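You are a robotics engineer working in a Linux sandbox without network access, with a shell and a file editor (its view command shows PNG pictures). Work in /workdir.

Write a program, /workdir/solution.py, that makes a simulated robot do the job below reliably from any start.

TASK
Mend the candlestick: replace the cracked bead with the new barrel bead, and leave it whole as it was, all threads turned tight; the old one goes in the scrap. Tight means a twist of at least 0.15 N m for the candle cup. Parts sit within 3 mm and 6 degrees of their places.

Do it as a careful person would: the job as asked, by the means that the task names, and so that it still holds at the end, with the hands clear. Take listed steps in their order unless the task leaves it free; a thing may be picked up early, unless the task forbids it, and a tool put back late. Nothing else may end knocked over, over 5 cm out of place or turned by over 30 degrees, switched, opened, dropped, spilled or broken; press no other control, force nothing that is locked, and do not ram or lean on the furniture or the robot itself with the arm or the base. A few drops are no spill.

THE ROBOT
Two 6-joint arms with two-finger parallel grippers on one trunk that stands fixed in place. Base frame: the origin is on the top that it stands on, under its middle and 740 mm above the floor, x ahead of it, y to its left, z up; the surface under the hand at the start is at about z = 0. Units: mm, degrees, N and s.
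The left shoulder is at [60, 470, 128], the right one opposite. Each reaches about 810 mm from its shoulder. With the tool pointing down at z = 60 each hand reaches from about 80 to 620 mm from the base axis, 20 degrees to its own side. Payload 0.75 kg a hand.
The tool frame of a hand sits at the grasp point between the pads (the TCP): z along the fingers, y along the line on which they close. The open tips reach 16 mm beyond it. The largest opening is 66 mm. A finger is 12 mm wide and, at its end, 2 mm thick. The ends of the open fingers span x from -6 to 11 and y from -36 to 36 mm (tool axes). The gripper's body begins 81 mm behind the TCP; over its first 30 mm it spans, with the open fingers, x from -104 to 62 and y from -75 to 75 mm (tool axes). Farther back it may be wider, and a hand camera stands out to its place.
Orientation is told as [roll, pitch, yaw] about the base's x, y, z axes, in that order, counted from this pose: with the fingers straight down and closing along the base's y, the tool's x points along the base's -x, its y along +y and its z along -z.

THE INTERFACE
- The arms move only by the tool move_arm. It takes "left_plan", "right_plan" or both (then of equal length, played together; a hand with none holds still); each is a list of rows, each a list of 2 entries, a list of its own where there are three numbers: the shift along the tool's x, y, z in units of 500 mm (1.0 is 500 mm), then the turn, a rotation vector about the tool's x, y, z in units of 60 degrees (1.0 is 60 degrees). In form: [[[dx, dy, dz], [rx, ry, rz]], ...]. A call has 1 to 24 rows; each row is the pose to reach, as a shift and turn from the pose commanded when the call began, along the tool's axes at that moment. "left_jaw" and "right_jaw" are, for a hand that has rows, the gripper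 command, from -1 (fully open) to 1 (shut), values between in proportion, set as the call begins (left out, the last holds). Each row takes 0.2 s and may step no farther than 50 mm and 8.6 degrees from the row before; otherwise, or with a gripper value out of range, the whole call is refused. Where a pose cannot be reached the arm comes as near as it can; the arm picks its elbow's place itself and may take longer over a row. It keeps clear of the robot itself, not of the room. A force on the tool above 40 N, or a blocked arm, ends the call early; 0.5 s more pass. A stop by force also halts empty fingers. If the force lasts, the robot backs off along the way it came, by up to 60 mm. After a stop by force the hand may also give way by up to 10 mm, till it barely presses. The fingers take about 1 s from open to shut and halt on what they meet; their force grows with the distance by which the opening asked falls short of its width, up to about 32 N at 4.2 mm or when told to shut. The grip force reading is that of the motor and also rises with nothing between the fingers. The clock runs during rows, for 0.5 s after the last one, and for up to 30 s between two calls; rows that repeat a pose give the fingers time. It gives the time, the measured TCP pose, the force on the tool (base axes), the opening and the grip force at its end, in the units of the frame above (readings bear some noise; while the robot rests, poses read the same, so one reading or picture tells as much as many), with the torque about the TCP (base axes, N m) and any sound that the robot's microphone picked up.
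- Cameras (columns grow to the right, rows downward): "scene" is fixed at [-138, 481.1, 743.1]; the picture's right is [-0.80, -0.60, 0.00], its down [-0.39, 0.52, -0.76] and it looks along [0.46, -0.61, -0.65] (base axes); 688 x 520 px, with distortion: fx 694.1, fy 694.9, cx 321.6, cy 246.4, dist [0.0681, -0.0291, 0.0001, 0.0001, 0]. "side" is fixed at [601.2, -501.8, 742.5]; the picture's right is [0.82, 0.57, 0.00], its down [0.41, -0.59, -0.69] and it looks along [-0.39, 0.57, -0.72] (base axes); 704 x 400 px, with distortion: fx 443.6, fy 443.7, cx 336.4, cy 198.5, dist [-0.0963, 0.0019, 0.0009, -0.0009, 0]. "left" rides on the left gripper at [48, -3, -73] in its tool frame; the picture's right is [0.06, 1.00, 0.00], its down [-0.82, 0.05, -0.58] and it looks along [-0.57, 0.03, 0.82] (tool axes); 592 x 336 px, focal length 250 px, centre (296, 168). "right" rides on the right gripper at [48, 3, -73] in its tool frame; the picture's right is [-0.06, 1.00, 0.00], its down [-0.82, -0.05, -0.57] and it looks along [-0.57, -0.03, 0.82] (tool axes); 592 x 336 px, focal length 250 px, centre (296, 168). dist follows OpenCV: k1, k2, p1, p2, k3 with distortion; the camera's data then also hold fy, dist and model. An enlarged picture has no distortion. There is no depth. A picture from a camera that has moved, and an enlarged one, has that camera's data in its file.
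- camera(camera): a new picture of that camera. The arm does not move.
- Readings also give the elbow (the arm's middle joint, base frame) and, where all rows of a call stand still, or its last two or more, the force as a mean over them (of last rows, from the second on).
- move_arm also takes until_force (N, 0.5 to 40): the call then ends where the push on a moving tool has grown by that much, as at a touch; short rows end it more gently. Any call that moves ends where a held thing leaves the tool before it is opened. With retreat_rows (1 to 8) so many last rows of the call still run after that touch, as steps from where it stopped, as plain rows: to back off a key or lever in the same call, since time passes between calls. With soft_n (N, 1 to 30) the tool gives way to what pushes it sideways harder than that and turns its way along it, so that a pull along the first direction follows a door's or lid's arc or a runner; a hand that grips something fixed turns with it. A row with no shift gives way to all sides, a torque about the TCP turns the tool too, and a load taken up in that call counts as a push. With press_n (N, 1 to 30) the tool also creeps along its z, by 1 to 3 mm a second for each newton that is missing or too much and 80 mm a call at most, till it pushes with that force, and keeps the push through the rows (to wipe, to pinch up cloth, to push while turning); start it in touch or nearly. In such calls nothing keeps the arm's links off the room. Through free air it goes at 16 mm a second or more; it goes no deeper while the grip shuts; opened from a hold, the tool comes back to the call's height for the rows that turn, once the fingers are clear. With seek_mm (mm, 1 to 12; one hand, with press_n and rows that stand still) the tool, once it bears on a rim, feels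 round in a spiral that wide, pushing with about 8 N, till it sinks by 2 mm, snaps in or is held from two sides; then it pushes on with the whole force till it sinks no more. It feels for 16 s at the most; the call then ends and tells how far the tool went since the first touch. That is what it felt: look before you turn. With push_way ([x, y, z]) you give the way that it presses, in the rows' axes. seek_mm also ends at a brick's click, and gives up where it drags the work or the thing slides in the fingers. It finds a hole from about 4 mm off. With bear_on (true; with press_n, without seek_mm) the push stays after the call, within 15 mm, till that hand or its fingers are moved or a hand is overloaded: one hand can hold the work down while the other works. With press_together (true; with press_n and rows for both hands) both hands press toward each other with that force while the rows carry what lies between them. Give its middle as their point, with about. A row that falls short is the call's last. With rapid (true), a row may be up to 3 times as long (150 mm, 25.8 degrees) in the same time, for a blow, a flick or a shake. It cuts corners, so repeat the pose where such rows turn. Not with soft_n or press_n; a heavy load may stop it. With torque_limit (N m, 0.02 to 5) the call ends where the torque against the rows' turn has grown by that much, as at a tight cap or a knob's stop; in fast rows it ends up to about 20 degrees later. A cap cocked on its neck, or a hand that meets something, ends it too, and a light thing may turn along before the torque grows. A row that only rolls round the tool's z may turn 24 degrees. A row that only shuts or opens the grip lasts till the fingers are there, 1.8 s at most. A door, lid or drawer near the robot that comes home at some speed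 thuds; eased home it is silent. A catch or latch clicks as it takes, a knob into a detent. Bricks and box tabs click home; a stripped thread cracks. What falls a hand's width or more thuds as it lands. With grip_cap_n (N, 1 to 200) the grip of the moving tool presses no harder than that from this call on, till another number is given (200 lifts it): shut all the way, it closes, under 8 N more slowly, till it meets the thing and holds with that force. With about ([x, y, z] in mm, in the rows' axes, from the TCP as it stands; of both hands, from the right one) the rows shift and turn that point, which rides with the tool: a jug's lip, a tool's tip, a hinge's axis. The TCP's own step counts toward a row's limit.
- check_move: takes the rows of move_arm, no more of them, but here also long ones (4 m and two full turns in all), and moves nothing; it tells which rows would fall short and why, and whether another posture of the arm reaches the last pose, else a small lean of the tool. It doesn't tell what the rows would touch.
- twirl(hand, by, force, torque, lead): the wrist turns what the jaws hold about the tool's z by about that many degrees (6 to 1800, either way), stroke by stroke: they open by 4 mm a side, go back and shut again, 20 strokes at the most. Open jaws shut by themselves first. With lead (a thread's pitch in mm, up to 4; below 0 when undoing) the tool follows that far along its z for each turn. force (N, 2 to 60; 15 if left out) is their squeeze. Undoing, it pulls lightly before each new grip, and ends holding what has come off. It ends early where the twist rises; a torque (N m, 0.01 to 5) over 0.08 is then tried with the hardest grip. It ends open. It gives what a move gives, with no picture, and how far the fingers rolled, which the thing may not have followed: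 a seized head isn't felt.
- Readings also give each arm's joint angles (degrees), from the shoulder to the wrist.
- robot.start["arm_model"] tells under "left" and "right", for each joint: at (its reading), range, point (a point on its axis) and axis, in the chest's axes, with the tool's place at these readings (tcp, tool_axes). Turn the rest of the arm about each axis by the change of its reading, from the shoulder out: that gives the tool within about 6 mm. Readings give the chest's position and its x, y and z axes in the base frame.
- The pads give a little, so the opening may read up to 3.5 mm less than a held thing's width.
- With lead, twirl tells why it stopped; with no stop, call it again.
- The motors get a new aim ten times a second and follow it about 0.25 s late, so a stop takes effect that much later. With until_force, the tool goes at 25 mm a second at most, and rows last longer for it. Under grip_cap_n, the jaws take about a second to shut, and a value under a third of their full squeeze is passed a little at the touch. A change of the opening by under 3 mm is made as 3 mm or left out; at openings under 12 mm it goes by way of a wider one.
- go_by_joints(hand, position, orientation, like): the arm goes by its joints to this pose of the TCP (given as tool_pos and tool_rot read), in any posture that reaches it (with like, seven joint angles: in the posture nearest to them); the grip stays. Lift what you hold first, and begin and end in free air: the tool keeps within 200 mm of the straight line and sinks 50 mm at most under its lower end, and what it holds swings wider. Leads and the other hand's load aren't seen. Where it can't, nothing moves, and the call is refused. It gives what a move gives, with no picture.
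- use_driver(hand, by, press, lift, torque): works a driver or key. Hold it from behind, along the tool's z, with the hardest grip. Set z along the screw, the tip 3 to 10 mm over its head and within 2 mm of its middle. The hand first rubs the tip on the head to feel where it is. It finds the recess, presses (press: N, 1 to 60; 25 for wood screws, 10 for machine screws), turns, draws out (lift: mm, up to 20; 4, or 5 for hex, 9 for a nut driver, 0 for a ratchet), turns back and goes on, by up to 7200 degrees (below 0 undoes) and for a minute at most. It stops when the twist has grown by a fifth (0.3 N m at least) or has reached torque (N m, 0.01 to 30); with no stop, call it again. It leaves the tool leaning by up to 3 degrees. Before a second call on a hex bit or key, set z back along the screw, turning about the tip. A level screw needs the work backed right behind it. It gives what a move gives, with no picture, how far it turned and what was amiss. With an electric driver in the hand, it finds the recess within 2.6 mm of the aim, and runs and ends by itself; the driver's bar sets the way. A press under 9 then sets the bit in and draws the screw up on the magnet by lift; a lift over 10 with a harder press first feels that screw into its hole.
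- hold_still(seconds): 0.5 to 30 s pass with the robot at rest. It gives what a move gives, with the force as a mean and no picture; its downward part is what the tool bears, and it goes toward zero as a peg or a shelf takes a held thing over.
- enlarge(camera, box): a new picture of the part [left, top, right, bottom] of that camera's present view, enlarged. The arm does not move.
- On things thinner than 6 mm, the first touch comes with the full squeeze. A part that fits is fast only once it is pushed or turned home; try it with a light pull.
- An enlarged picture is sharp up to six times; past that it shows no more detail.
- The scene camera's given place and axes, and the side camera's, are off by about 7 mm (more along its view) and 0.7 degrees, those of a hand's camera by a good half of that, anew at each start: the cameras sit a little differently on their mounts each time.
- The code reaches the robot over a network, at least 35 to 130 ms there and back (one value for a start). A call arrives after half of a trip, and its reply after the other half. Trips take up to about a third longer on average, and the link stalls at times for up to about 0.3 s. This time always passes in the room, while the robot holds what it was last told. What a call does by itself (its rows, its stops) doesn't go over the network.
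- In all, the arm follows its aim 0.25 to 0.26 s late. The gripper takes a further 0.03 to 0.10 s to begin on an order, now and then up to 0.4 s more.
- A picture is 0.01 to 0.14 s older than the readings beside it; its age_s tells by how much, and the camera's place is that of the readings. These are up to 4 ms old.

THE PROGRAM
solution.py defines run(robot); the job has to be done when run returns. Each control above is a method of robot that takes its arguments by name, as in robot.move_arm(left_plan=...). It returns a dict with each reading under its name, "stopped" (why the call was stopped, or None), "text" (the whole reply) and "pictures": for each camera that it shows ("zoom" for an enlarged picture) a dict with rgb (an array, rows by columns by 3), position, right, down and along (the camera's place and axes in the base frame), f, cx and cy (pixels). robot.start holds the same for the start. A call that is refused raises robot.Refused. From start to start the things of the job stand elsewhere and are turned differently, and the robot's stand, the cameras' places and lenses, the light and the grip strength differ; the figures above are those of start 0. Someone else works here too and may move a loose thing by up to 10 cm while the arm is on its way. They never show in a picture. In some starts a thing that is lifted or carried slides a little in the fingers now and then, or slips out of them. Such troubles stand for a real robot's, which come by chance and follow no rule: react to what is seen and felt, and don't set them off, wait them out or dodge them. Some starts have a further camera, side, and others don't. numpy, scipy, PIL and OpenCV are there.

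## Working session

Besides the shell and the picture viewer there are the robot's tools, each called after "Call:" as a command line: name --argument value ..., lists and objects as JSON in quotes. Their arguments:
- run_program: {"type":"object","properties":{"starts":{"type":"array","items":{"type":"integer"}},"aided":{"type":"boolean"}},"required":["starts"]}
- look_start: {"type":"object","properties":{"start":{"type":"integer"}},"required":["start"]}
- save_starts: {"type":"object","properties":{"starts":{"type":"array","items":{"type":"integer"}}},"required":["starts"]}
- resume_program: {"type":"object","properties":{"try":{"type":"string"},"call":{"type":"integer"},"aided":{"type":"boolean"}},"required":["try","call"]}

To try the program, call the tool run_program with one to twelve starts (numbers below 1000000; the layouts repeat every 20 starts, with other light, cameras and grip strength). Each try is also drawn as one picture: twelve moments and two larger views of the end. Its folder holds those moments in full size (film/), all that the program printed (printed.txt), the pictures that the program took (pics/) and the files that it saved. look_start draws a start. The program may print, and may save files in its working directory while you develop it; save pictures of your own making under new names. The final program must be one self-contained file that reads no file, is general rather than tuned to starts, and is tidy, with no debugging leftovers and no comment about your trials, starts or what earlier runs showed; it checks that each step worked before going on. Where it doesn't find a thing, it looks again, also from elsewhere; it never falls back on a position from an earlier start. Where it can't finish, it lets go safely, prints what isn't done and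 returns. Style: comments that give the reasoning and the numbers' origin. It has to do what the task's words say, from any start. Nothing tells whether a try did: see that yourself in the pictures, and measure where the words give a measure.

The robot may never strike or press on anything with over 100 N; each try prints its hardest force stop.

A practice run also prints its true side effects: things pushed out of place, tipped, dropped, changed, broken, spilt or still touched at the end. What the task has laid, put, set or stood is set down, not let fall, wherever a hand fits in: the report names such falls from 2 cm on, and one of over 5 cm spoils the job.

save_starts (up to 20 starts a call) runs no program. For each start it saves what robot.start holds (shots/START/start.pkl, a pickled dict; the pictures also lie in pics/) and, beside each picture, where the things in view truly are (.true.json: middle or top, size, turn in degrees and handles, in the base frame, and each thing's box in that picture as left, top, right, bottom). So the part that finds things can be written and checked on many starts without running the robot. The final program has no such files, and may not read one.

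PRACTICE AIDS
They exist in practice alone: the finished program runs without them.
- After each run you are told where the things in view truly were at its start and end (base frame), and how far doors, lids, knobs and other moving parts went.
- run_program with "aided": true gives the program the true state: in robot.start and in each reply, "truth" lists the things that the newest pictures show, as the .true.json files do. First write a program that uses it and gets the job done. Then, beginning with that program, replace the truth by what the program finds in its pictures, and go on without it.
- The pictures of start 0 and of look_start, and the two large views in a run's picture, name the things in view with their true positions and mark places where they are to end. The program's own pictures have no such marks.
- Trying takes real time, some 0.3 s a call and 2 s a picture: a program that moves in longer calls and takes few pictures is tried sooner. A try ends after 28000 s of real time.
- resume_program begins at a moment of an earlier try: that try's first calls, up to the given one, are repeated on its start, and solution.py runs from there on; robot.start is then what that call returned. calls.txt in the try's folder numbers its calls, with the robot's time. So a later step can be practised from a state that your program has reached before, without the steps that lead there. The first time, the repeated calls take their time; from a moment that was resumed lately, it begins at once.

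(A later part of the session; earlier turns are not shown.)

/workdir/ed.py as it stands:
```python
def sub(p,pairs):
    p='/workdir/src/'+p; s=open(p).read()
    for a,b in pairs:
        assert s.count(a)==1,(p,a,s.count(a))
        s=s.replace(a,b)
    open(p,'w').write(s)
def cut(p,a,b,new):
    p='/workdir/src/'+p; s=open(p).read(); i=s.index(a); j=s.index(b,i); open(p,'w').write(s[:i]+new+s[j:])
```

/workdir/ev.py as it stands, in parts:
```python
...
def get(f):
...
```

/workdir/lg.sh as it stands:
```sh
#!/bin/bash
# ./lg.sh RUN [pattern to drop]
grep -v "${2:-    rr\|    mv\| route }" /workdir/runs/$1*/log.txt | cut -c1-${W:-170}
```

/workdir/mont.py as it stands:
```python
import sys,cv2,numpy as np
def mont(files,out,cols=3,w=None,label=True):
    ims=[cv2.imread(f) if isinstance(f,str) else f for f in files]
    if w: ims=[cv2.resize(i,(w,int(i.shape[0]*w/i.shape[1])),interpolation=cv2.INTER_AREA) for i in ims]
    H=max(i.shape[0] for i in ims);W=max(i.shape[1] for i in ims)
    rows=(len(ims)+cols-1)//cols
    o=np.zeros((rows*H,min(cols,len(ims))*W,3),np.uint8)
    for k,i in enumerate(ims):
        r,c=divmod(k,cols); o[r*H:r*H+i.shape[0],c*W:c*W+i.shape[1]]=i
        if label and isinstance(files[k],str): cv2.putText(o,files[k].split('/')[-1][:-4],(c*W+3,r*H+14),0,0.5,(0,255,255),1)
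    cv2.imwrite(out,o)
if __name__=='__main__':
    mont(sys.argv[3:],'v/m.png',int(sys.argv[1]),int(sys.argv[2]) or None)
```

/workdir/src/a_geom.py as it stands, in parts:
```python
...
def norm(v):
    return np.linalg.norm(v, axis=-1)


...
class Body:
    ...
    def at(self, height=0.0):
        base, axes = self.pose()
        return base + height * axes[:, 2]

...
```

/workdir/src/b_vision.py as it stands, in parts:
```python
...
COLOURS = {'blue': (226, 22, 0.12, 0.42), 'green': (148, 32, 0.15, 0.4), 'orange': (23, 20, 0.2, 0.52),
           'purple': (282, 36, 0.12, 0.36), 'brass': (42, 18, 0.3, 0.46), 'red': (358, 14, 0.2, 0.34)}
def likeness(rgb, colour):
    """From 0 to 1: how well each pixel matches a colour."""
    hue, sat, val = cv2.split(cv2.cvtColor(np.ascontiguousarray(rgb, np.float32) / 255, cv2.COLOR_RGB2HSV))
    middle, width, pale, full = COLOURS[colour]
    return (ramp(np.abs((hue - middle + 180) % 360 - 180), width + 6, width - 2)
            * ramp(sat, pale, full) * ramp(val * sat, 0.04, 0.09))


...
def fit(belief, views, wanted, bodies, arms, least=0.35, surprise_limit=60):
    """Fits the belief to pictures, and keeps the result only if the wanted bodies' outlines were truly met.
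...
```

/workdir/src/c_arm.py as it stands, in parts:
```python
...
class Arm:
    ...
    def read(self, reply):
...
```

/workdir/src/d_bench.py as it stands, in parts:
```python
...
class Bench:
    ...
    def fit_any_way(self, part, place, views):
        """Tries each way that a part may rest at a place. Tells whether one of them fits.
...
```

View /workdir/v/m.png

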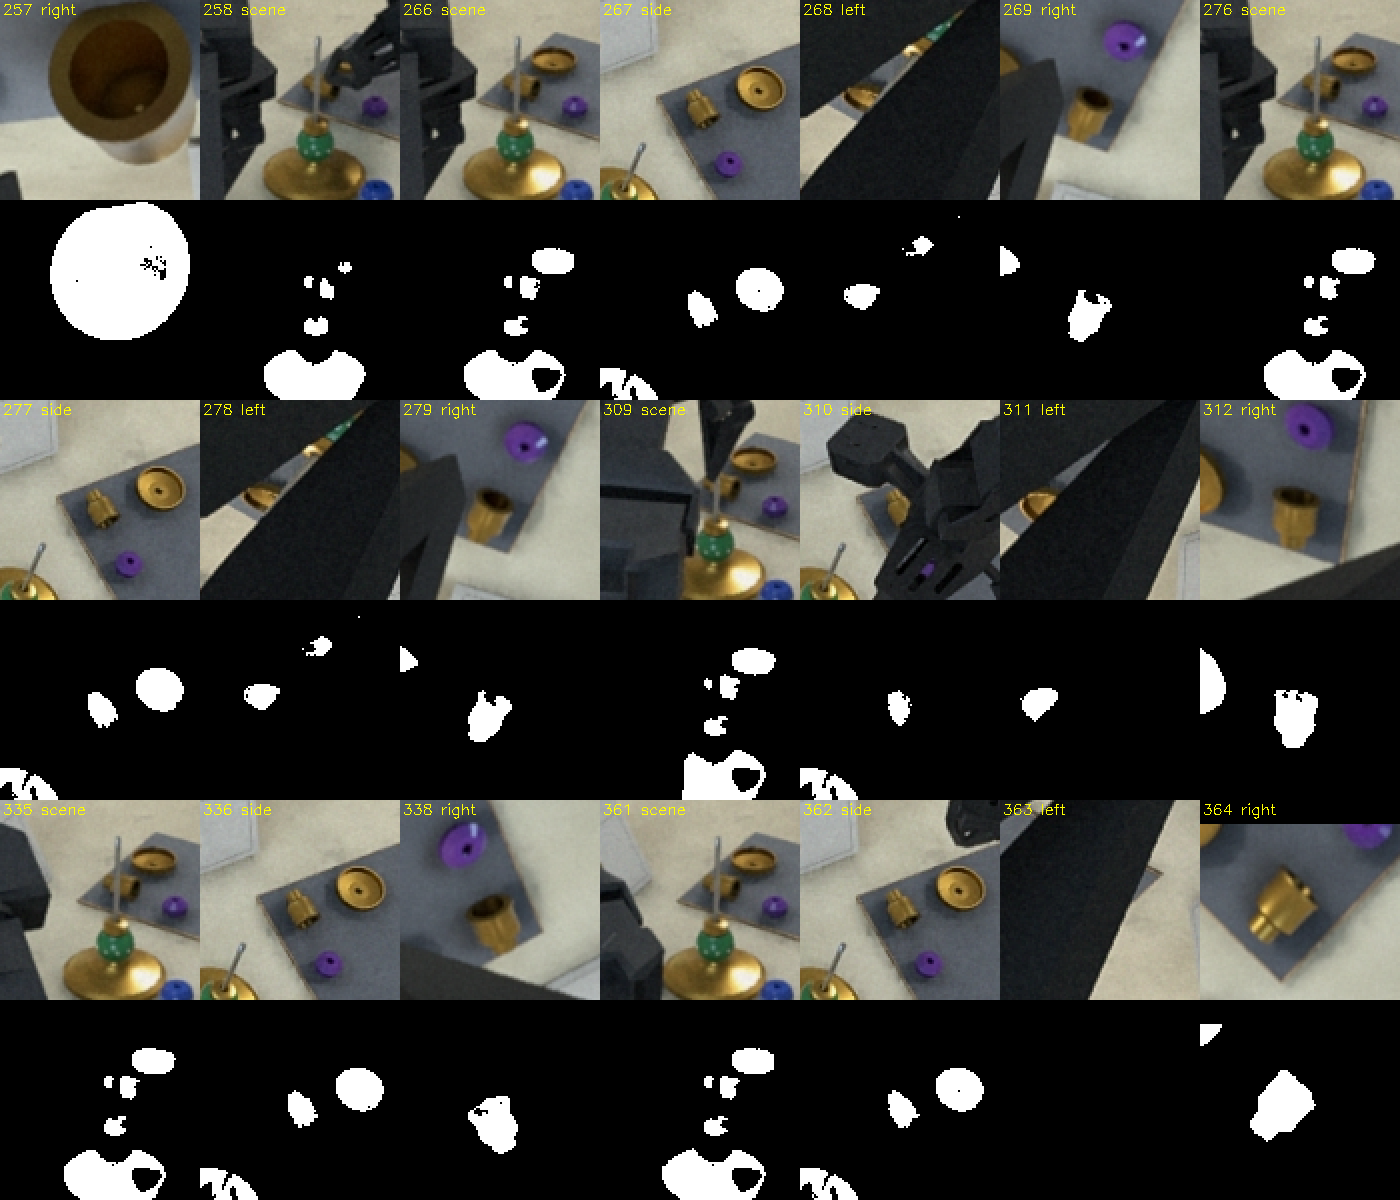

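```bash
cd /workdir && sed -n 138,332p src/b_vision.py
```

```text
def find_edges(view, points, normals, colour, reach):
    """Searches along each normal, within a reach in mm, for where a colour ends.

    Gives the distance (px), whether it was found, and whether the robot's own dull black hides the place.
    """
    px = view.f / view.depth(points).mean()
    # Glaze mirrors its surroundings at the very rim, so the colour is judged over 1.5 mm on either side.
    side, reach = int(np.clip(1.5 * px, 3, 10)), int(max(3, reach * px))
    steps = np.arange(-reach - side, reach + side + 1.0)
    rgb = view.across(points, normals, steps)
    contrast = np.pad(norm(rgb[:, 2:] - rgb[:, :-2]), ((0, 0), (1, 1)))
    inside = likeness(rgb, colour) if colour in COLOURS else -np.log(rgb.mean(2) + 8) * 1.5
    total = np.pad(np.cumsum(inside, 1), ((0, 0), (1, 0)))
    i = np.arange(side, len(steps) - side)
    drop = (total[:, i] - total[:, i - side] - total[:, i + side + 1] + total[:, i + 1]) / side
    if colour == 'steel':
        drop = np.ones_like(drop)
    best = (np.clip(drop, 0, 1) * np.sqrt(contrast[:, i]) * (1 - 0.4 * (steps[i] / reach) ** 2)).argmax(1)
    rows, near = np.arange(len(best)), np.arange(-2, 3)
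    weight = contrast[rows[:, None], i[best][:, None] + near] ** 2
    offset = steps[i[best]] + weight @ near / (weight.sum(1) + 1e-6)
    found = (drop[rows, best] > 0.35) & (contrast[rows, i[best]] > 6)
    if colour == 'dark':
        return offset, found, np.zeros_like(found)
    within = rgb[:, :len(steps) // 2 + 1]
    black = ((within.max(2) < 85) & (np.ptp(within, axis=2) < 4 + 0.14 * within.max(2))).mean(1) > 0.6
    return offset, found & ~black, black


def adjust(belief, measure, reaches):
    """Fits the belief to edges, searched over ever shorter reaches (mm).

    measure(reach) gives, for each edge, how it depends on the state, its
    offset and its noise. The covariance after the fit and the surprise (the
    squared step in sigmas) are returned; the caller takes the fit or drops it.
    """
    for reach in reaches:
        rows, offsets, noise = measure(reach)
        moved = belief.x - belief.before
        step = np.zeros(len(belief.x))
        for scale in np.geomspace(reach, reach / 4, 5):
            weight = (1 + ((offsets - rows @ step) / np.maximum(scale, noise)) ** 2) ** -2 / noise ** 2
            information = belief.information + rows.T @ (rows * weight[:, None])
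            step = np.linalg.solve(information, rows.T @ (weight * offsets) - belief.information @ moved)
        belief.x = belief.x + step
    moved = belief.x - belief.before
    return np.linalg.inv(information), moved @ belief.information @ moved


def best_shift(view, body, bodies, reach):
    """The shift in the picture (px) at which a body's colours match best."""
    scale = min(1.0, view.depth(body.at(body.height / 2)) / view.f * 1.2)
    small = cv2.resize(view.rgb, None, fx=scale, fy=scale, interpolation=cv2.INTER_AREA)
    owner = np.zeros(small.shape[:2], np.int32)
    layers = []
    for other in bodies:
        base, axes = other.pose()
        for piece in other.pieces:
            if piece.colour != 'steel':
                far = abs((view.place - base) @ axes[:, 2] - piece.z.mean()) + norm(view.place - base)
                code = list(COLOURS).index(piece.colour) + 1 if body in (other, other.holder) else -1
                layers.append((far, code, view.pixel(base + piece.points @ axes.T)))
    for _, code, uv in sorted(layers, key=lambda layer: -layer[0]):
        cv2.fillConvexPoly(owner, cv2.convexHull(np.round(uv * scale - 0.5).astype(np.int32)), code)
    pad = int(reach * scale) + 1
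    score = np.zeros((2 * pad + 1, 2 * pad + 1), np.float32)
    for code, colour in enumerate(COLOURS, 1):
        mask = (owner == code).astype(np.float32)
        if mask.sum() > 4:
            around = cv2.dilate(mask, np.ones((7, 7))) * (owner == 0)
            image = cv2.copyMakeBorder(likeness(small, colour), pad, pad, pad, pad, cv2.BORDER_CONSTANT)
            template = (mask - 0.7 * around).astype(np.float32)
            score += cv2.matchTemplate(image, template, cv2.TM_CCORR) / np.sqrt(mask.sum())
    steps = np.arange(-pad, pad + 1) / pad
    score *= 1 - 0.08 * np.add.outer(steps ** 2, steps ** 2)
    if score.max() <= 0:
        return np.zeros(2)
    return (np.array(np.unravel_index(score.argmax(), score.shape))[::-1] - pad) / scale


def fit(belief, views, wanted, bodies, arms, least=0.35, surprise_limit=60):
    """Fits the belief to pictures, and keeps the result only if the wanted bodies' outlines were truly met.

    Returns the least share of an outline that was met, or 0.
    """
    belief.before, belief.information = belief.x.copy(), np.linalg.inv(belief.cov)
    cov, doubt = belief.cov, 1.5
    for view in views:
        for body in wanted:
            middle = body.at(body.height / 2)[None].repeat(2, 0)
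            if not view.refresh().shows(middle, -60).all():
                continue
            rows = view.pull(middle, np.eye(2)) @ (body.twists() - view.camera.camera_twists(view))
            spread = rows @ cov @ rows.T
            sigma, px = np.sqrt(np.linalg.eigvalsh(spread)[1]), view.f / max(view.depth(middle[0]), 30)
            doubt = max(doubt, min(2 * sigma, 8))
            if sigma > 2 and body.holder not in wanted:
                shift = best_shift(view, body, bodies, min(3.5 * sigma + 2, 60) * px) / px
                gain = cov @ rows.T @ np.linalg.inv(spread + np.eye(2))
                belief.x, cov = belief.x + gain @ shift, cov - gain @ rows @ cov
    met = {}

    def measure(reach):
        found = [(np.zeros((0, len(belief.x))), np.zeros(0), np.zeros(0))]
        met.update({key: np.zeros(2) for key in wanted + views})
        twists = {body: body.twists() for body in bodies}
        for view in views:
            camera = view.refresh().camera.camera_twists(view)
            for body, piece, points, normals in outlines(view, bodies, arms):
                owners = [owner for owner in (body, body.holder) if owner in met]
                # The rod's edge is any edge, so it counts only once the fit is close.
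                if not owners or (piece.colour == 'steel' and reach > 1.6):
                    continue
                px = view.f / view.depth(points)
                offset, good, hidden = find_edges(view, points, normals, piece.colour, reach)
                # Edges of one piece err together, so a long outline counts as about ten.
                noise = np.maximum(0.15, 0.4 / px) * np.sqrt(max(1, good.sum() / 10))
                rows = view.pull(points, normals) @ (twists[body] - camera)
                found.append((rows[good], (offset / px)[good], noise[good]))
                for key in (owners + [view]) * (piece.colour != 'steel'):
                    met[key] += (good & (abs(offset + 0.2 * px) < np.maximum(0.8 * px, 1.0))).sum(), (~hidden).sum()
        return [np.concatenate(column) for column in zip(*found)]

    cov, surprise = adjust(belief, measure, np.r_[np.geomspace(doubt + 1.5, 1.5, 3 + int(doubt / 2)), 1.2, 1.2])
    shares = {key: hits / max(count, 20) for key, (hits, count) in met.items()}
    share, clear = min(shares[body] for body in wanted), [view for view in views if shares[view] > 0.25]
    # A camera whose sight is blocked gets drawn onto stray edges, so the fit is made again without it.
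    if share > least and 0 < len(clear) < len(views):
        note('blocked', [(view.camera.name, met[view]) for view in views])
        belief.x = belief.before
        return min(share, fit(belief, clear, wanted, bodies, arms, least, surprise_limit))
    good = share > least and surprise < surprise_limit
    note('fit', views, wanted, bodies, arms, good, {body: met[body] for body in wanted}, surprise)
    if good:
        belief.cov = (cov + cov.T) / 2
    else:
        belief.x = belief.before
    return share if good else 0


# The outline of a fingertip as the hand's camera sees it, in tool axes with y
# counted from the pad's face: outer edge, tip and far edge.
FINGER = np.array([(12.6, 7.4, 3), (10, 1.6, 16), (10, 0.25, 16), (0.2, 0.15, 16), (-1.4, 0.75, -1)])


def finger_outline(view, opening):
    """Points (tool axes) on both fingertips' outlines and their outward normals in the picture."""
    tcp, tool = view.camera.pose()
    points, normals = [], []
    for side in (-1, 1):
        corners = (FINGER + [0, opening / 2, 0]) * [1, side, 1]
        uv = view.pixel(tcp + corners @ tool.T)
        for k, count in ((0, 12), (2, 12), (3, 12)):
            t = np.linspace(0.12, 0.88, count)[:, None]
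            normal = unit(uv[k + 1] - uv[k])[::-1] * [1, -1]
            points.append(corners[k] * (1 - t) + corners[k + 1] * t)
            normals.append(np.tile(normal * np.sign((uv[k] + uv[k + 1] - uv[0] - uv[-1]) @ normal), (count, 1)))
    return np.vstack(points), np.vstack(normals)


def fit_fingers(belief, view):
    """Finds how a hand's camera sits on its mount from where it sees the open fingertips."""
    arm = view.camera
    belief.before, belief.information = belief.x.copy(), np.linalg.inv(belief.cov)
    tcp, tool = arm.pose()
    local, normals = finger_outline(view.refresh(), arm.opening)
    steps = np.arange(-16, 16.1, 1.0)
    tries = np.stack(np.meshgrid(steps, steps, steps), -1).reshape(-1, 3)[::2]
    uv = view.pixel(tcp + (local[::2] - tries[:, None]) @ tool.T)
    light = np.log(cv2.GaussianBlur(view.rgb.mean(2), (0, 0), 2) + 8)
    rise = view.sample(uv + 4 * normals[::2], light) - view.sample(uv - 4 * normals[::2], light)
    belief.x[arm.mount[3:]] += tries[np.sqrt(np.clip(rise, 0, 1.5)).sum(1).argmax()]
    met = []

    def measure(reach):
        local, normals = finger_outline(view.refresh(), arm.opening)
        tcp, tool = arm.pose()
        points = tcp + local @ tool.T
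        px = view.f / view.depth(points)
        offset, good, _ = find_edges(view, points, normals, 'dark', reach)
        met.append((good & (abs(offset) < 0.3 * px)).mean())
        rows = view.pull(points, normals) @ (arm.twists() - arm.camera_twists(view))
        return rows[good], (offset / px)[good], np.full(good.sum(), 0.5)

    cov, _ = adjust(belief, measure, (2, 1.5, 1, 1))
    good = met[-1] > 0.55
    note('fingers', view, good, met[-1], 0)
    if good:
        belief.cov = (cov + cov.T) / 2
    else:
        belief.x = belief.before
    return good


def unexplained(view, colour, known):
```

```bash
cd /workdir && cp -r src src_051 && python3 - <<'E'
from ed import *
sub('b_vision.py',[('''    """The shift in the picture (px) at which a body's colours match best."""''','''    """The shift in the picture (px) at which a body's colours match best; a neighbour of its colour counts little."""'''),
('''                code = list(COLOURS).index(piece.colour) + 1 if body in (other, other.holder) else -1
''','''                code = (list(COLOURS).index(piece.colour) + 1) * (1 if body in (other, other.holder) else -1)
'''),
('''            image = cv2.copyMakeBorder(likeness(small, colour), pad, pad, pad, pad, cv2.BORDER_CONSTANT)
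''','''            image = np.pad(likeness(small, colour) * np.where(owner == -code, 0.3, 1), pad).astype(np.float32)
''')])
E
cat > t41.py <<'E'
import ev,sys,numpy as np
G=ev.G
for f in sys.argv[1:]:
    s,views,w,o=ev.get(f); part=w[0]; place=part.at(part.height/2); print(f,part.name,place)
    def note(k,*a):
        if k=='way': print('   way',*[np.round(x,2) for x in a])
        if k=='lies': print('   lies',*a)
    G['note']=note
    print('  ->',s.fit_any_way(part,place,views))
E
python3 t41.py runs/051_start122/fits/099.pkl runs/051_start122/fits/111.pkl
```

```text
runs/051_start122/fits/099.pkl candle cup [ 375.0 -291.1   26.0]
   way 0.97 0.0 [ 397.4 -291.1   19.9] 86.5 178.2
   way 0.98 0.0 [ 397.5 -290.9   20.9] 89.37 178.62
   way 0.97 0.0 [ 397.5 -291.0   21.5] 90.98 178.06
   way 0.85 0.0 [ 397.8 -291.2   21.7] 91.86 177.7
   way 0.93 0.0 [ 397.5 -290.6   20.9] 89.52 179.38
   lies candle cup [ 377.5 -290.4   21.1] 89.3666473371228 178.62307725877406
  -> True
runs/051_start122/fits/111.pkl candle cup [ 374.9 -291.4   26.0]
   way 0.97 0.0 [ 397.4 -290.8   20.1] 86.94 178.58
   way 0.97 0.0 [ 397.4 -290.8   20.9] 89.35 178.63
   way 0.98 0.0 [ 397.5 -290.8   21.8] 91.81 178.45
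   way 0.97 0.0 [ 397.5 -290.8   21.4] 90.72 178.52
   way 0.83 0.0 [ 397.8 -291.1   21.1] 90.25 178.01
   lies candle cup [ 377.5 -290.3   21.2] 91.80677154047595 178.45071258543672
  -> True
```

```bash
cd /workdir && cat > t42.py <<'E'
import ev,sys,glob,numpy as np,re
G=ev.G
new=G['best_shift']
src=open('/workdir/src_051/b_vision.py').read()
old_src=src[src.index('def best_shift'):src.index('def fit(')]
exec(old_src,G); old=G['best_shift']
class Same(Exception): pass
def one(f):
    try:
        s,views,w,o=ev.get(f); d=[]
        def both(*a):
            x,y=old(*a),new(*a); d.append(np.linalg.norm(x-y)); return y
        def stop(*a): raise Same
        adj=G['adjust']; G['adjust']=stop; G['best_shift']=both; G['note']=lambda *a:None
        try: s.fit(views,w,**o)
        except Same: pass
        G['adjust']=adj
        if not d or max(d)<1.5: return (f,len(d),None)
        out=[]
        for fn in (old,new):
            G['best_shift']=fn; s,views,w,o=ev.get(f); r=s.fit(views,w,**o); out.append((round(float(r),2),np.round(w[-1].at(),1).tolist()))
        return (f,len(d),(w[-1].name,out))
    except Exception as e: return (f,0,repr(e))
from multiprocessing import Pool
files=sorted(glob.glob('runs/051_*/fits/*.pkl'))
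R=Pool(2).map(one,files,8)
print(len(R),sum(r[1]>0 for r in R))
for r in R:
    if r[2]: print(r[0][9:],r[2])
E
time timeout 500 python3 t42.py
```

```text
1401 195
start105/fits/241.pkl ('candle cup', [(0.0, [390.7, -248.3, 6.0]), (0.0, [390.7, -248.3, 6.0])])
start106/fits/171.pkl ('candle cup', [(0.0, [395.1, -240.5, 6.0]), (0.0, [395.1, -240.5, 6.0])])
start106/fits/248.pkl ('candle cup', [(0.0, [389.3, -246.3, 6.0]), (0.0, [389.3, -246.3, 6.0])])
start118/fits/110.pkl ('candle cup', [(0.74, [341.9, -87.7, 181.4]), (0.74, [341.9, -87.7, 181.4])])
start118/fits/127.pkl ('candle cup', [(0.0, [339.9, -82.8, 195.8]), (0.74, [349.6, -81.5, 204.1])])
start120/fits/179.pkl ('candle cup', [(0.0, [345.8, -192.8, 6.0]), (0.0, [345.8, -192.8, 6.0])])
start122/fits/099.pkl ('candle cup', [(0.0, [375.0, -291.1, 6.0]), (0.0, [375.0, -291.1, 6.0])])
start122/fits/111.pkl ('candle cup', [(0.0, [374.9, -291.4, 6.0]), (0.0, [374.9, -291.4, 6.0])])
start122/fits/119.pkl ('candle cup', [(0.0, [372.9, -289.7, 6.0]), (0.0, [372.9, -289.7, 6.0])])
start122/fits/127.pkl ('candle cup', [(0.0, [375.9, -291.7, 6.0]), (0.0, [375.9, -291.7, 6.0])])
real	1m10.336s
user	2m11.662s
sys	0m2.289s
```

```bash
cd /workdir; ./lg.sh 051_start118 | grep -v '^\[[0-9 ]*\]   fit \[\] ' | awk '/put on the candle cup/,0' | cut -c1-170 | head -50; echo; ./lg.sh 051_start117 | grep -B8 -A12 SETBACK | cut -c1-190 | grep -v 'fit \[\]' | head -50; echo; ./lg.sh 051_start105 | grep -E 'lies|stand|SETBACK|INJECT|=====' | cut -c1-150
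```

```text
[331 498] ===== put on the candle cup
[331 498] plan candle cup right None None
[334 504]   fit [104, 105] lr BAD 315/335 159/180 s144 stick [348.5 -89.7  -0.0] 0.0; e cup [347.0 -94.9 193.9] 11.5
[334 504]   fit [106, 107] lr ok 315/335 179/201 s56 stick [348.5 -89.7  -0.0] 0.0; e cup [339.4 -91.7 195.6] 16.7
[335 508] aimed candle cup [ -0.3  -0.1 181.4]
[338 510]   fit [108, 109] lr BAD 333/398 32/145 s22 stick [348.6 -89.7  -0.0] 0.0; e cup [346.7 -89.0 168.9] 1.1
[339 510]   fit [110] r ok 165/208 111/151 s22 stick [348.3 -88.6  -0.0] 0.0; e cup [341.9 -87.7 181.4] 6.4
[339 510] entered candle cup True [ -6.4   0.9 181.4] 6.42
[342 514]   fit [111, 112] lr BAD 312/363 105/173 s92 stick [348.5 -89.6  -0.0] 0.0; e cup [342.7 -83.0 190.4] 15.2
[342 514]   fit [113, 114] lr ok 299/335 107/172 s20 stick [348.6 -89.6  -0.0] 0.0; e cup [343.4 -84.7 188.6] 12.6
[344 518] aimed candle cup [  0.5  -0.2 180.1]
[347 520]   fit [115, 116] lr BAD 337/371 42/166 s65 stick [348.4 -89.6  -0.0] 0.0; e cup [348.3 -92.7 170.4] 6.2
[347 520]   fit [117, 118] lr ok 332/353 166/194 s51 stick [348.6 -89.7  -0.0] 0.0; e cup [345.4 -92.4 181.9] 11.5
[347 520] entered candle cup True [ -3.2  -2.8 181.9] 11.51
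[350 523]   fit [119, 120] lr ok 331/354 150/183 s53 stick [348.7 -89.6  -0.0] 0.0; e cup [345.0 -91.8 188.0] 10.6
[352 526] aimed candle cup [  0.2   0.7 181.2]
[355 528]   fit [121, 122] lr BAD 352/384 166/191 s141 stick [348.8 -89.7  -0.0] 0.0; e cup [348.0 -90.7 178.1] 4.0
[355 528]   fit [123, 124] lr ok 343/373 25/43 s51 stick [348.8 -89.7  -0.0] 0.0; e cup [340.2 -81.4 142.4] 3.9
[355 528] entered candle cup True [ -8.5   8.3 142.4] 3.93
[358 532]   fit [125, 126] lr BAD 302/374 67/161 s158 stick [348.9 -89.7  -0.0] 0.0; e cup [346.3 -80.5 198.3] 16.9
[359 532]   fit [127] r ok 136/174 114/157 s47 stick [348.7 -89.7  -0.0] 0.0; e cup [349.4 -81.6 204.4] 18.9
[359 532] SETBACK the right arm cannot reach that far
[359 532] ===== take stock
[367 542]   fit [128, 129, 130, 131] ssrl ok 706/860 s21 stick [349.0 -89.6  -0.0] 0.0
[372 547]   fit [132, 133, 134] ssl BAD 559/774 6/96 s13 stick [349.0 -89.6  -0.0] 0.0; e cup [348.4 -91.6 175.0] 0.9
[373 547]   fit [135] l BAD 165/212 2/27 s6 stick [349.0 -89.6  -0.0] 0.0; e cup [348.8 -89.4 169.2] 0.5
[375 547]   fit [136, 137] ss BAD 390/553 3/60 s5 stick [349.0 -89.6  -0.0] 0.0; e cup [349.9 -90.2 172.9] 0.8
[386 557]   fit [138, 139, 140, 141] ssrl ok 330/365 s7 e cup [ 383.8 -239.9    6.7] 0.4
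[386 557] way 0.90 0.02 [ 383.8 -239.9    6.7] 0.44 47.77
[386 557] lies candle cup [ 383.9 -239.7   26.0] 0.00 0.00
[386 557] ===== put on the candle cup
[386 557] plan candle cup right 0 None
[389 577]   fit [142] r ok 95/113 s2 e cup [ 384.3 -239.8    6.0] 0.0
[391 580] reached candle cup [ 0.2 -0.2  0.1]
[394 583]   fit [143] r ok 66/97 s2 e cup [ 382.9 -240.6   36.0] 1.6
[394 583] held candle cup [ 0.8 -0.0 12.6] 1.54
[399 591]   fit [144, 145] lr ok 256/299 72/110 s3 stick [350.5 -89.7  -0.0] 0.0; e cup [350.3 -88.3 195.4] 0.5
[400 593] aimed candle cup [ -0.2  -0.4 180.0]
[403 595]   fit [146, 147] lr ok 280/333 63/66 s1 stick [350.6 -89.8  -0.0] 0.0; e cup [350.2 -89.8 172.3] 0.5
[403 595] entered candle cup True [ -0.4  -0.0 172.3] 0.51
[403 595] seated candle cup [-0.3  0.0  0.3]
[406 596]   fit [148, 149] lr ok 367/436 69/89 s1 stick [350.6 -89.7  -0.0] 0.0; e cup [350.2 -89.8 172.2] 0.6
[406 596] left candle cup True [-0.4  0.0  0.2]
[406 596] ===== run the candle cup down
[406 596] lean 0 160.00
[408 598]   fit [150] r ok 191/250 46/69 s1 stick [350.6 -89.9  -0.0] 0.0; e cup [350.2 -90.0 172.2] 0.6
[411 604] reached candle cup [ 0.6  0.1 -0.2]
[413 606]   fit [151] l ok 177/195 s0 stick [350.6 -89.7  -0.0] 0.0
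[413 606] stroke [350.6 -89.7  -0.0] [-2.2 -0.2  2.1] 0.25 4.00
[423 621]   fit [152] l ok 177/195 s1 stick [350.6 -89.8  -0.0] 0.0

[277 429]   fit [95] r BAD 134/163 0/0 s5 stick [ 350.4 -144.1   -0.0] 0.0; pacer [ 350.7 -143.4  166.8] 0.1
[277 429] entered spacer False [ -0.3   0.3 167.3] 0.14
[280 433]   fit [96, 97] lr BAD 197/236 7/8 s2 stick [ 351.1 -143.4   -0.0] 0.0; pacer [ 351.6 -143.0  198.4] 2.6
[281 433]   fit [98] r BAD 88/109 0/0 s1 stick [ 351.6 -143.1   -0.0] 0.0; pacer [ 351.4 -142.9  199.0] 0.7
[281 433] SETBACK the spacer and the rod are not both seen
[281 433] ===== take stock
[284 438]   fit [99] r ok 95/110 s0 pacer [ 351.1 -143.2  193.4] 3.4
[284 438] held spacer [ 1.1 -0.0  0.9] 15.21
[288 441]   fit [100, 101, 102] ssl ok 447/500 s4 stick [ 351.5 -142.7   -0.0] 0.0
[293 446]   fit [103, 104, 105] ssl BAD 367/560 1/71 s2 stick [ 351.5 -142.7   -0.0] 0.0;  bead [ 351.4 -142.7  115.7] 0.0
[294 446]   fit [106] l BAD 132/177 1/32 s1 stick [ 351.5 -142.7   -0.0] 0.0;  bead [ 351.3 -142.7  115.7] 0.0
[296 446]   fit [107, 108] ss BAD 236/385 0/40 s2 stick [ 351.6 -142.7   -0.0] 0.0;  bead [ 351.6 -142.7  116.0] 0.0
[310 461]   fit [109, 110, 111] ssl BAD 25/240 s61  bead [ 372.0 -128.3   16.8] 46.8

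[0 0] ===== look over the table
[35 52] ===== unscrew the candle cup
[116 172] ===== take off the candle cup
[130 194] ===== take off the drip pan
[144 218] ===== take off the purple bead
[158 241] ===== take off the orange bead
[172 265] ===== take off the spacer
[184 288] SETBACK the right arm was stopped: stopped in row 7 (right hand): the held thing left the tool; the commanded pose is now the measured one
[184 288] ===== take stock
[202 303] lies spacer [211.8 -85.7   6.0] 0.00 0.00
[202 303] ===== put the cracked bead in the scrap
[217 341] ===== put the cracked bead in the scrap
[239 372] ===== put on the new bead
[239 372] INJECT candle cup 215 -40
[271 415] lies drip pan [ 423.1 -312.4   13.0] 0.00 0.00
[282 431] lies orange bead [ 339.6 -311.0   23.9] 2.66 38.94
[294 446] lies candle cup [ 393.5 -249.0   22.1] 90.18 -177.88
[306 468] lies purple bead [ 316.5 -237.0   16.0] 0.00 0.00
[306 468] stand candle cup right -28 0
[355 565] ===== put on the spacer
[378 599] ===== put on the orange bead
[403 634] ===== put on the purple bead
[425 663] ===== put on the drip pan
[447 693] ===== put on the candle cup
[467 721] ===== run the candle cup down
[514 791] ===== screw the candle cup tight
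[554 832] ===== check the work
```

```bash
cd /workdir && python3 ev.py -o runs/051_start118/fits/127.pkl && ls v/e_051*118_127* && python3 mont.py 4 350 v/e_051*118_127*
```

```text
runs/051_start118/fits/127.pkl True {'candlestick': (138, 181), 'candle cup': (115, 156)} s46 ['', '']
v/e_051118_127_0.png
```

```bash
cd /workdir && ./lg.sh 051_start117 | grep -v 'fit \[\]' | awk '/INJECT/,/put on the purple/' | cut -c1-175 | head -120; ./lg.sh 051_start118 | grep -v 'fit \[\]' | awk '/INJECT/,/put on the spacer/' | cut -c1-175 | grep -v ' way ' | head -40;  ./lg.sh 051_start118 | grep -v 'fit \[\]' | grep -B14 -A2 '^\[331 498\] ===== put on' | cut -c1-175
```

```text
[206 329] INJECT orange bead 52 0
[209 338]   fit [58] r ok 121/126 s33  bead [ 339.6 -358.9    6.0] 0.0
[212 343] reached orange bead [-0.2  0.1 -0.1]
[215 346]   fit [59] r ok 104/130 s0  bead [ 339.1 -361.8   36.8] 0.3
[215 346] held orange bead [ 0.7  0.0 -1.2] 31.94
[215 346] INJECT FAILED the right arm cannot reach that far
[218 348]   fit [60] r ok 101/129 s0  bead [ 339.5 -361.5   37.6] 0.3
[218 348] held orange bead [ 0.7  0.0 -1.3] 31.83
[221 348]   fit [61, 62, 63] ssl ok 387/414 s6 stick [ 351.1 -140.5   -0.0] 0.0
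[221 348] plan new bead right 29 None
[224 358]   fit [64] r ok 77/82 s2  bead [ 231.0 -115.9   -0.0] 0.0
[226 362] reached new bead [ 0.4 -0.4  0.0]
[229 366]   fit [65] r ok 89/107 s4  bead [ 233.2 -119.5   35.2] 1.3
[229 366] held new bead [1.9 0.0 0.6] 29.10
[234 374]   fit [66, 67] lr ok 90/96 76/102 s1 stick [ 350.9 -140.4   -0.0] 0.0;  bead [ 349.8 -140.8  192.7] 0.9
[236 378] aimed new bead [  0.5   0.1 181.9]
[239 380]   fit [68, 69] lr ok 98/107 80/103 s1 stick [ 350.9 -140.3   -0.0] 0.0;  bead [ 350.3 -140.2  168.5] 0.6
[239 380] entered new bead True [ -0.7   0.1 168.5] 0.64
[241 386] seated new bead [ 0.3  0.4 -0.2]
[245 390]   fit [70, 71] lr ok 235/264 56/63 s8 stick [ 350.9 -140.6   -0.0] 0.0;  bead [ 351.3 -139.8   74.0] 0.2
[245 390] left new bead True [ 0.4  0.8 -0.0]
[245 390] ===== put on the spacer
[245 390] plan spacer right 15 None
[248 396]   fit [72] r ok 68/68 s0 pacer [168.5 -81.8   0.0] 0.0
[250 400] reached spacer [-0.7  0.9 -0.2]
[253 404]   fit [73] r BAD 0/0 s0 pacer [168.3 -81.8  36.3] 0.4
[257 404] blocked [('scene', array([27.0, 27.0])), ('side', array([31.0, 31.0])), ('left', array([32.0, 32.0])), ('right', array([0.0, 0.0]))]
[257 404]   fit [74, 75, 76] ssl ok 90/90 s20 pacer [167.8 -79.6  35.7] 3.1
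[257 404] way 1.00 0.00 [167.8 -79.6  35.7] 3.10 -100.22
[257 404] blocked [('scene', array([28.0, 28.0])), ('side', array([31.0, 31.0])), ('left', array([32.0, 32.0])), ('right', array([0.0, 0.0]))]
[257 404]   fit [77, 78, 79] ssl ok 90/90 s23 pacer [167.8 -79.6  35.6] 3.2
[257 404] way 1.00 0.00 [167.8 -79.6  35.6] 3.19 -100.00
[257 404] blocked [('scene', array([30.0, 30.0])), ('side', array([32.0, 32.0])), ('left', array([32.0, 33.0])), ('right', array([0.0, 0.0]))]
[257 404]   fit [80, 81, 82] ssl ok 93/93 s33 pacer [167.7 -79.6  35.5] 3.3
[257 404] way 0.99 0.00 [167.7 -79.6  35.5] 3.32 -99.44
[257 404] blocked [('scene', array([31.0, 31.0])), ('side', array([32.0, 32.0])), ('left', array([32.0, 33.0])), ('right', array([0.0, 0.0]))]
[257 404]   fit [83, 84, 85] ssl ok 94/95 s52 pacer [167.7 -79.6  35.5] 3.6
[257 404] way 0.99 0.00 [167.7 -79.6  35.5] 3.65 -103.26
[257 404] held spacer [-1.8 -0.1  1.7] 11.59
[262 414]   fit [86, 87] lr ok 211/275 21/24 s11 stick [ 350.9 -143.3   -0.0] 0.0; pacer [ 348.3 -146.0  196.4] 1.1
[264 417] aimed spacer [  0.4  -0.2 180.1]
[267 419]   fit [88, 89] lr BAD 256/312 7/8 s5 stick [ 351.0 -143.4   -0.0] 0.0; pacer [ 351.0 -143.7  167.4] 0.4
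[268 419]   fit [90] r BAD 134/172 0/0 s5 stick [ 350.4 -143.8   -0.0] 0.0; pacer [ 350.9 -143.6  166.0] 0.2
[268 419] entered spacer False [ -0.0  -0.1 166.7] 0.16
[271 424]   fit [91, 92] lr ok 208/262 8/8 s3 stick [ 351.0 -143.4   -0.0] 0.0; pacer [ 350.8 -143.2  195.1] 1.7
[273 427] aimed spacer [ -0.2  -0.4 180.4]
[276 429]   fit [93, 94] lr BAD 258/305 7/7 s4 stick [ 350.9 -143.6   -0.0] 0.0; pacer [ 350.9 -143.5  168.5] 0.5
[277 429]   fit [95] r BAD 134/163 0/0 s5 stick [ 350.4 -144.1   -0.0] 0.0; pacer [ 350.7 -143.4  166.8] 0.1
[277 429] entered spacer False [ -0.3   0.3 167.3] 0.14
[280 433]   fit [96, 97] lr BAD 197/236 7/8 s2 stick [ 351.1 -143.4   -0.0] 0.0; pacer [ 351.6 -143.0  198.4] 2.6
[281 433]   fit [98] r BAD 88/109 0/0 s1 stick [ 351.6 -143.1   -0.0] 0.0; pacer [ 351.4 -142.9  199.0] 0.7
[281 433] SETBACK the spacer and the rod are not both seen
[281 433] ===== take stock
[284 438]   fit [99] r ok 95/110 s0 pacer [ 351.1 -143.2  193.4] 3.4
[284 438] held spacer [ 1.1 -0.0  0.9] 15.21
[288 441]   fit [100, 101, 102] ssl ok 447/500 s4 stick [ 351.5 -142.7   -0.0] 0.0
[293 446]   fit [103, 104, 105] ssl BAD 367/560 1/71 s2 stick [ 351.5 -142.7   -0.0] 0.0;  bead [ 351.4 -142.7  115.7] 0.0
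[294 446]   fit [106] l BAD 132/177 1/32 s1 stick [ 351.5 -142.7   -0.0] 0.0;  bead [ 351.3 -142.7  115.7] 0.0
[296 446]   fit [107, 108] ss BAD 236/385 0/40 s2 stick [ 351.6 -142.7   -0.0] 0.0;  bead [ 351.6 -142.7  116.0] 0.0
[310 461]   fit [109, 110, 111] ssl BAD 25/240 s61  bead [ 372.0 -128.3   16.8] 46.8
[315 481]   fit [112] l BAD 21/78 s16  bead [239.0  55.6   4.8] 9.1
[325 496]   fit [113, 114] sl BAD 39/193 s22  bead [518.2   3.5   8.6] 52.7
[330 505]   fit [115] l BAD 25/74 s9  bead [235.0  29.7   2.0] 5.4
[334 510]   fit [116, 117] sl BAD 30/68 s20  bead [ 406.9 -292.1   14.5] 4.5
[337 510]   fit [118, 119, 120] ssl ok 240/258 s1  bead [ 345.1 -362.8    5.5] 3.5
[337 510] way 0.93 0.38 [ 345.1 -362.8    5.5] 3.54 -64.80
[337 510]   fit [121, 122, 123] ssl ok 184/256 s4  bead [ 332.2 -360.5   20.4] 95.2
[337 510] way 0.72 0.00 [ 332.2 -360.5   20.4] 95.19 -10.44
[337 510]   fit [124, 125, 126] ssl ok 235/258 s6  bead [ 337.2 -373.8   15.5] 74.9
[337 510] way 0.91 0.00 [ 337.2 -373.8   15.5] 74.85 50.44
[337 510]   fit [127, 128, 129] ssl ok 227/258 s4  bead [ 341.4 -376.2   17.3] 82.9
[337 510] way 0.88 0.00 [ 341.4 -376.2   17.3] 82.93 72.16
[337 510]   fit [130, 131, 132] ssl ok 240/259 s4  bead [ 346.3 -376.9   20.2] 95.1
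[337 510] way 0.93 0.00 [ 346.3 -376.9   20.2] 95.13 93.41
[337 510]   fit [133, 134, 135] ssl ok 238/259 s5  bead [ 352.6 -375.0   19.2] 90.7
[337 510] way 0.92 0.00 [ 352.6 -375.0   19.2] 90.67 121.52
[337 510]   fit [136, 137, 138] ssl ok 237/259 s7  bead [ 354.0 -373.7   17.0] 81.3
[337 510] way 0.92 0.00 [ 354.0 -373.7   17.0] 81.31 129.16
[337 510]   fit [139, 140, 141] ssl ok 242/258 s9  bead [ 341.5 -366.9    6.5] 22.9
[337 510] way 0.94 0.00 [ 341.5 -366.9    6.5] 22.86 40.58
[337 510]   fit [142, 143, 144] ssl ok 233/258 s3  bead [ 337.3 -369.4   10.1] 48.8
[337 510] way 0.90 0.00 [ 337.3 -369.4   10.1] 48.83 36.08
[337 510]   fit [145, 146, 147] ssl ok 234/258 s4  bead [ 340.3 -374.9   13.8] 66.9
[337 510] way 0.91 0.00 [ 340.3 -374.9   13.8] 66.92 65.24
[337 510]   fit [148, 149, 150] ssl ok 239/258 s3  bead [ 345.4 -375.1   11.9] 58.4
[337 510] way 0.93 0.00 [ 345.4 -375.1   11.9] 58.41 89.73
[337 510]   fit [151, 152, 153] ssl ok 240/258 s4  bead [ 352.5 -373.2   12.5] 61.1
[337 510] way 0.93 0.00 [ 352.5 -373.2   12.5] 61.14 126.36
[337 510]   fit [154, 155, 156] ssl ok 224/258 s3  bead [ 352.7 -368.3    8.7] 40.4
[337 510] way 0.87 0.00 [ 352.7 -368.3    8.7] 40.43 145.36
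[337 510]   fit [157, 158, 159] ssl ok 240/258 s7  bead [ 352.1 -368.2    8.2] 36.8
[337 510] way 0.93 0.00 [ 352.1 -368.2    8.2] 36.81 145.23
[337 510]   fit [160, 161, 162] ssl ok 217/257 s10  bead [ 355.3 -367.6   10.9] 52.5
[337 510] way 0.84 0.00 [ 355.3 -367.6   10.9] 52.50 155.96
[337 510]   fit [163, 164, 165] ssl ok 227/258 s12  bead [ 346.9 -350.2   19.3] 91.0
[337 510] way 0.88 0.00 [ 346.9 -350.2   19.3] 91.00 -96.13
[337 510]   fit [166, 167, 168] ssl ok 234/258 s10  bead [ 345.2 -350.0   18.4] 87.4
[337 510] way 0.91 0.00 [ 345.2 -350.0   18.4] 87.39 -88.72
[337 510]   fit [169, 170, 171] ssl ok 233/258 s6  bead [ 340.0 -351.5   16.0] 76.9
[337 510] way 0.90 0.00 [ 340.0 -351.5   16.0] 76.94 -65.40
[337 510]   fit [172, 173, 174] ssl ok 221/258 s11  bead [ 344.0 -362.7    5.6] 6.9
[337 510] way 0.86 0.37 [ 344.0 -362.7    5.6] 6.87 -22.59
[337 510]   fit [175, 176, 177] ssl ok 225/258 s1  bead [ 345.1 -362.5    5.7] 3.5
[337 510] way 0.87 0.38 [ 345.1 -362.5    5.7] 3.45 -62.67
[337 510]   fit [178, 179, 180] ssl ok 221/258 s1  bead [ 345.0 -363.5    5.6] 2.4
[337 510] way 0.86 0.40 [ 345.0 -363.5    5.6] 2.44 38.63
[337 510] lies orange bead [ 345.5 -363.1   19.5] 0.00 0.00
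[337 510] ===== put on the spacer
[337 510] plan spacer right None None
[342 533]   fit [181, 182] lr ok 192/227 76/89 s3 stick [ 351.6 -142.9   -0.0] 0.0; pacer [ 349.6 -143.6  196.1] 1.3
[346 539] aimed spacer [ -1.4  -0.5 180.0]
[349 541]   fit [183, 184] lr ok 235/278 87/89 s3 stick [ 351.6 -143.0   -0.0] 0.0; pacer [ 351.5 -142.2  164.9] 0.6
[349 541] entered spacer True [ -0.1   0.8 164.9] 0.59
[351 546] seated spacer [-0.1  0.5  0.0]
[355 549]   fit [185, 186] lr ok 305/349 55/59 s3 stick [ 351.4 -142.9   -0.0] 0.0; pacer [ 351.9 -141.9  103.5] 0.5
[355 549] left spacer True [ 0.5  1.1 -0.5]
[355 549] ===== put on the orange bead
[355 549] plan orange bead right 15 None
[357 554]   fit [187] r ok 125/127 s10  bead [ 344.3 -363.9    6.0] 0.0
[360 559] reached orange bead [-0.2  0.7  0.3]
[205 315] INJECT candle cup 90 0
[208 325]   fit [58] r ok 132/132 s4 e cup [ 385.0 -239.5    6.0] 0.0
[210 328] reached candle cup [-1.1  0.1 -0.3]
[213 332]   fit [59] r ok 98/98 s1 e cup [ 382.8 -240.8   37.0] 0.3
[213 332] held candle cup [-6.3  0.0  8.6] 32.46
[213 332] INJECT FAILED the right arm cannot reach that far
[216 334]   fit [60] r ok 97/97 s0 e cup [ 383.5 -240.5   38.7] 0.3
[216 334] held candle cup [-6.3  0.0  8.6] 32.34
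[219 334]   fit [61, 62, 63] ssl ok 364/422 s9 stick [349.3 -90.6  -0.0] 0.0
[219 334] plan new bead right 29 None
[222 343]   fit [64] r ok 71/82 s1  bead [269.9 -22.8  -0.0] 0.0
[224 347] reached new bead [-0.2  0.5  0.4]
[227 350]   fit [65] r ok 66/77 s4  bead [269.6 -24.2  36.8] 0.8
[227 350] held new bead [ 4.1  0.1 -1.1] 29.50
[232 359]   fit [66, 67] lr ok 88/96 63/79 s1 stick [349.0 -90.4  -0.0] 0.0;  bead [350.0 -91.0 195.4] 1.0
[236 364] aimed new bead [  0.9  -1.1 180.6]
[239 366]   fit [68, 69] lr ok 99/108 67/80 s1 stick [349.1 -90.5  -0.0] 0.0;  bead [349.0 -91.5 166.6] 0.5
[239 366] entered new bead True [ -0.1  -1.0 166.6] 0.45
[241 372] seated new bead [-0.2 -0.4  0.4]
[245 376]   fit [70, 71] lr ok 229/257 60/69 s6 stick [348.9 -90.4  -0.0] 0.0;  bead [349.6 -89.4  74.1] 0.1
[245 376] left new bead True [0.7 0.9 0.1]
[245 376] ===== put on the spacer
[312 472] left purple bead True [0.7 0.4 0.2]
[312 472] ===== put on the drip pan
[312 472] plan drip pan right 15 None
[314 476]   fit [96] r ok 93/114 s6 p pan [ 421.8 -310.9    6.0] 0.0
[316 480] reached drip pan [-0.4  0.9 -1.0]
[319 483]   fit [97] r ok 103/125 s2 p pan [ 419.7 -310.5   35.2] 0.9
[319 483] held drip pan [ 1.0 -0.1  3.0] 15.41
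[322 488]   fit [98, 99] lr ok 233/282 132/141 s3 stick [348.6 -90.0  -0.0] 0.0; p pan [349.4 -90.4 196.9] 0.7
[323 490] aimed drip pan [ -0.1  -0.7 181.7]
[326 492]   fit [100, 101] lr ok 255/307 112/143 s1 stick [348.5 -90.0  -0.0] 0.0; p pan [348.4 -90.6 166.0] 0.1
[326 492] entered drip pan True [ -0.1  -0.5 166.0] 0.10
[327 494] seated drip pan [0.7 0.9 0.0]
[331 498]   fit [102, 103] lr ok 378/467 125/159 s2 stick [348.5 -90.1  -0.0] 0.0; p pan [349.2 -89.2 163.2] 0.1
[331 498] left drip pan True [0.7 0.9 0.2]
[331 498] ===== put on the candle cup
[331 498] plan candle cup right None None
[334 504]   fit [104, 105] lr BAD 315/335 159/180 s144 stick [348.5 -89.7  -0.0] 0.0; e cup [347.0 -94.9 193.9] 11.5
```

```bash
cd /workdir && python3 fin.py && cp solution.py final_052.py && grep -c "note(" solution.py; grep -n "DEV\|pickle\|open(" solution.py | head; wc -l solution.py
```

```text
unused camera_pose view
unused attrs set()
2155 lines; long: []
0
2154 solution.py
```

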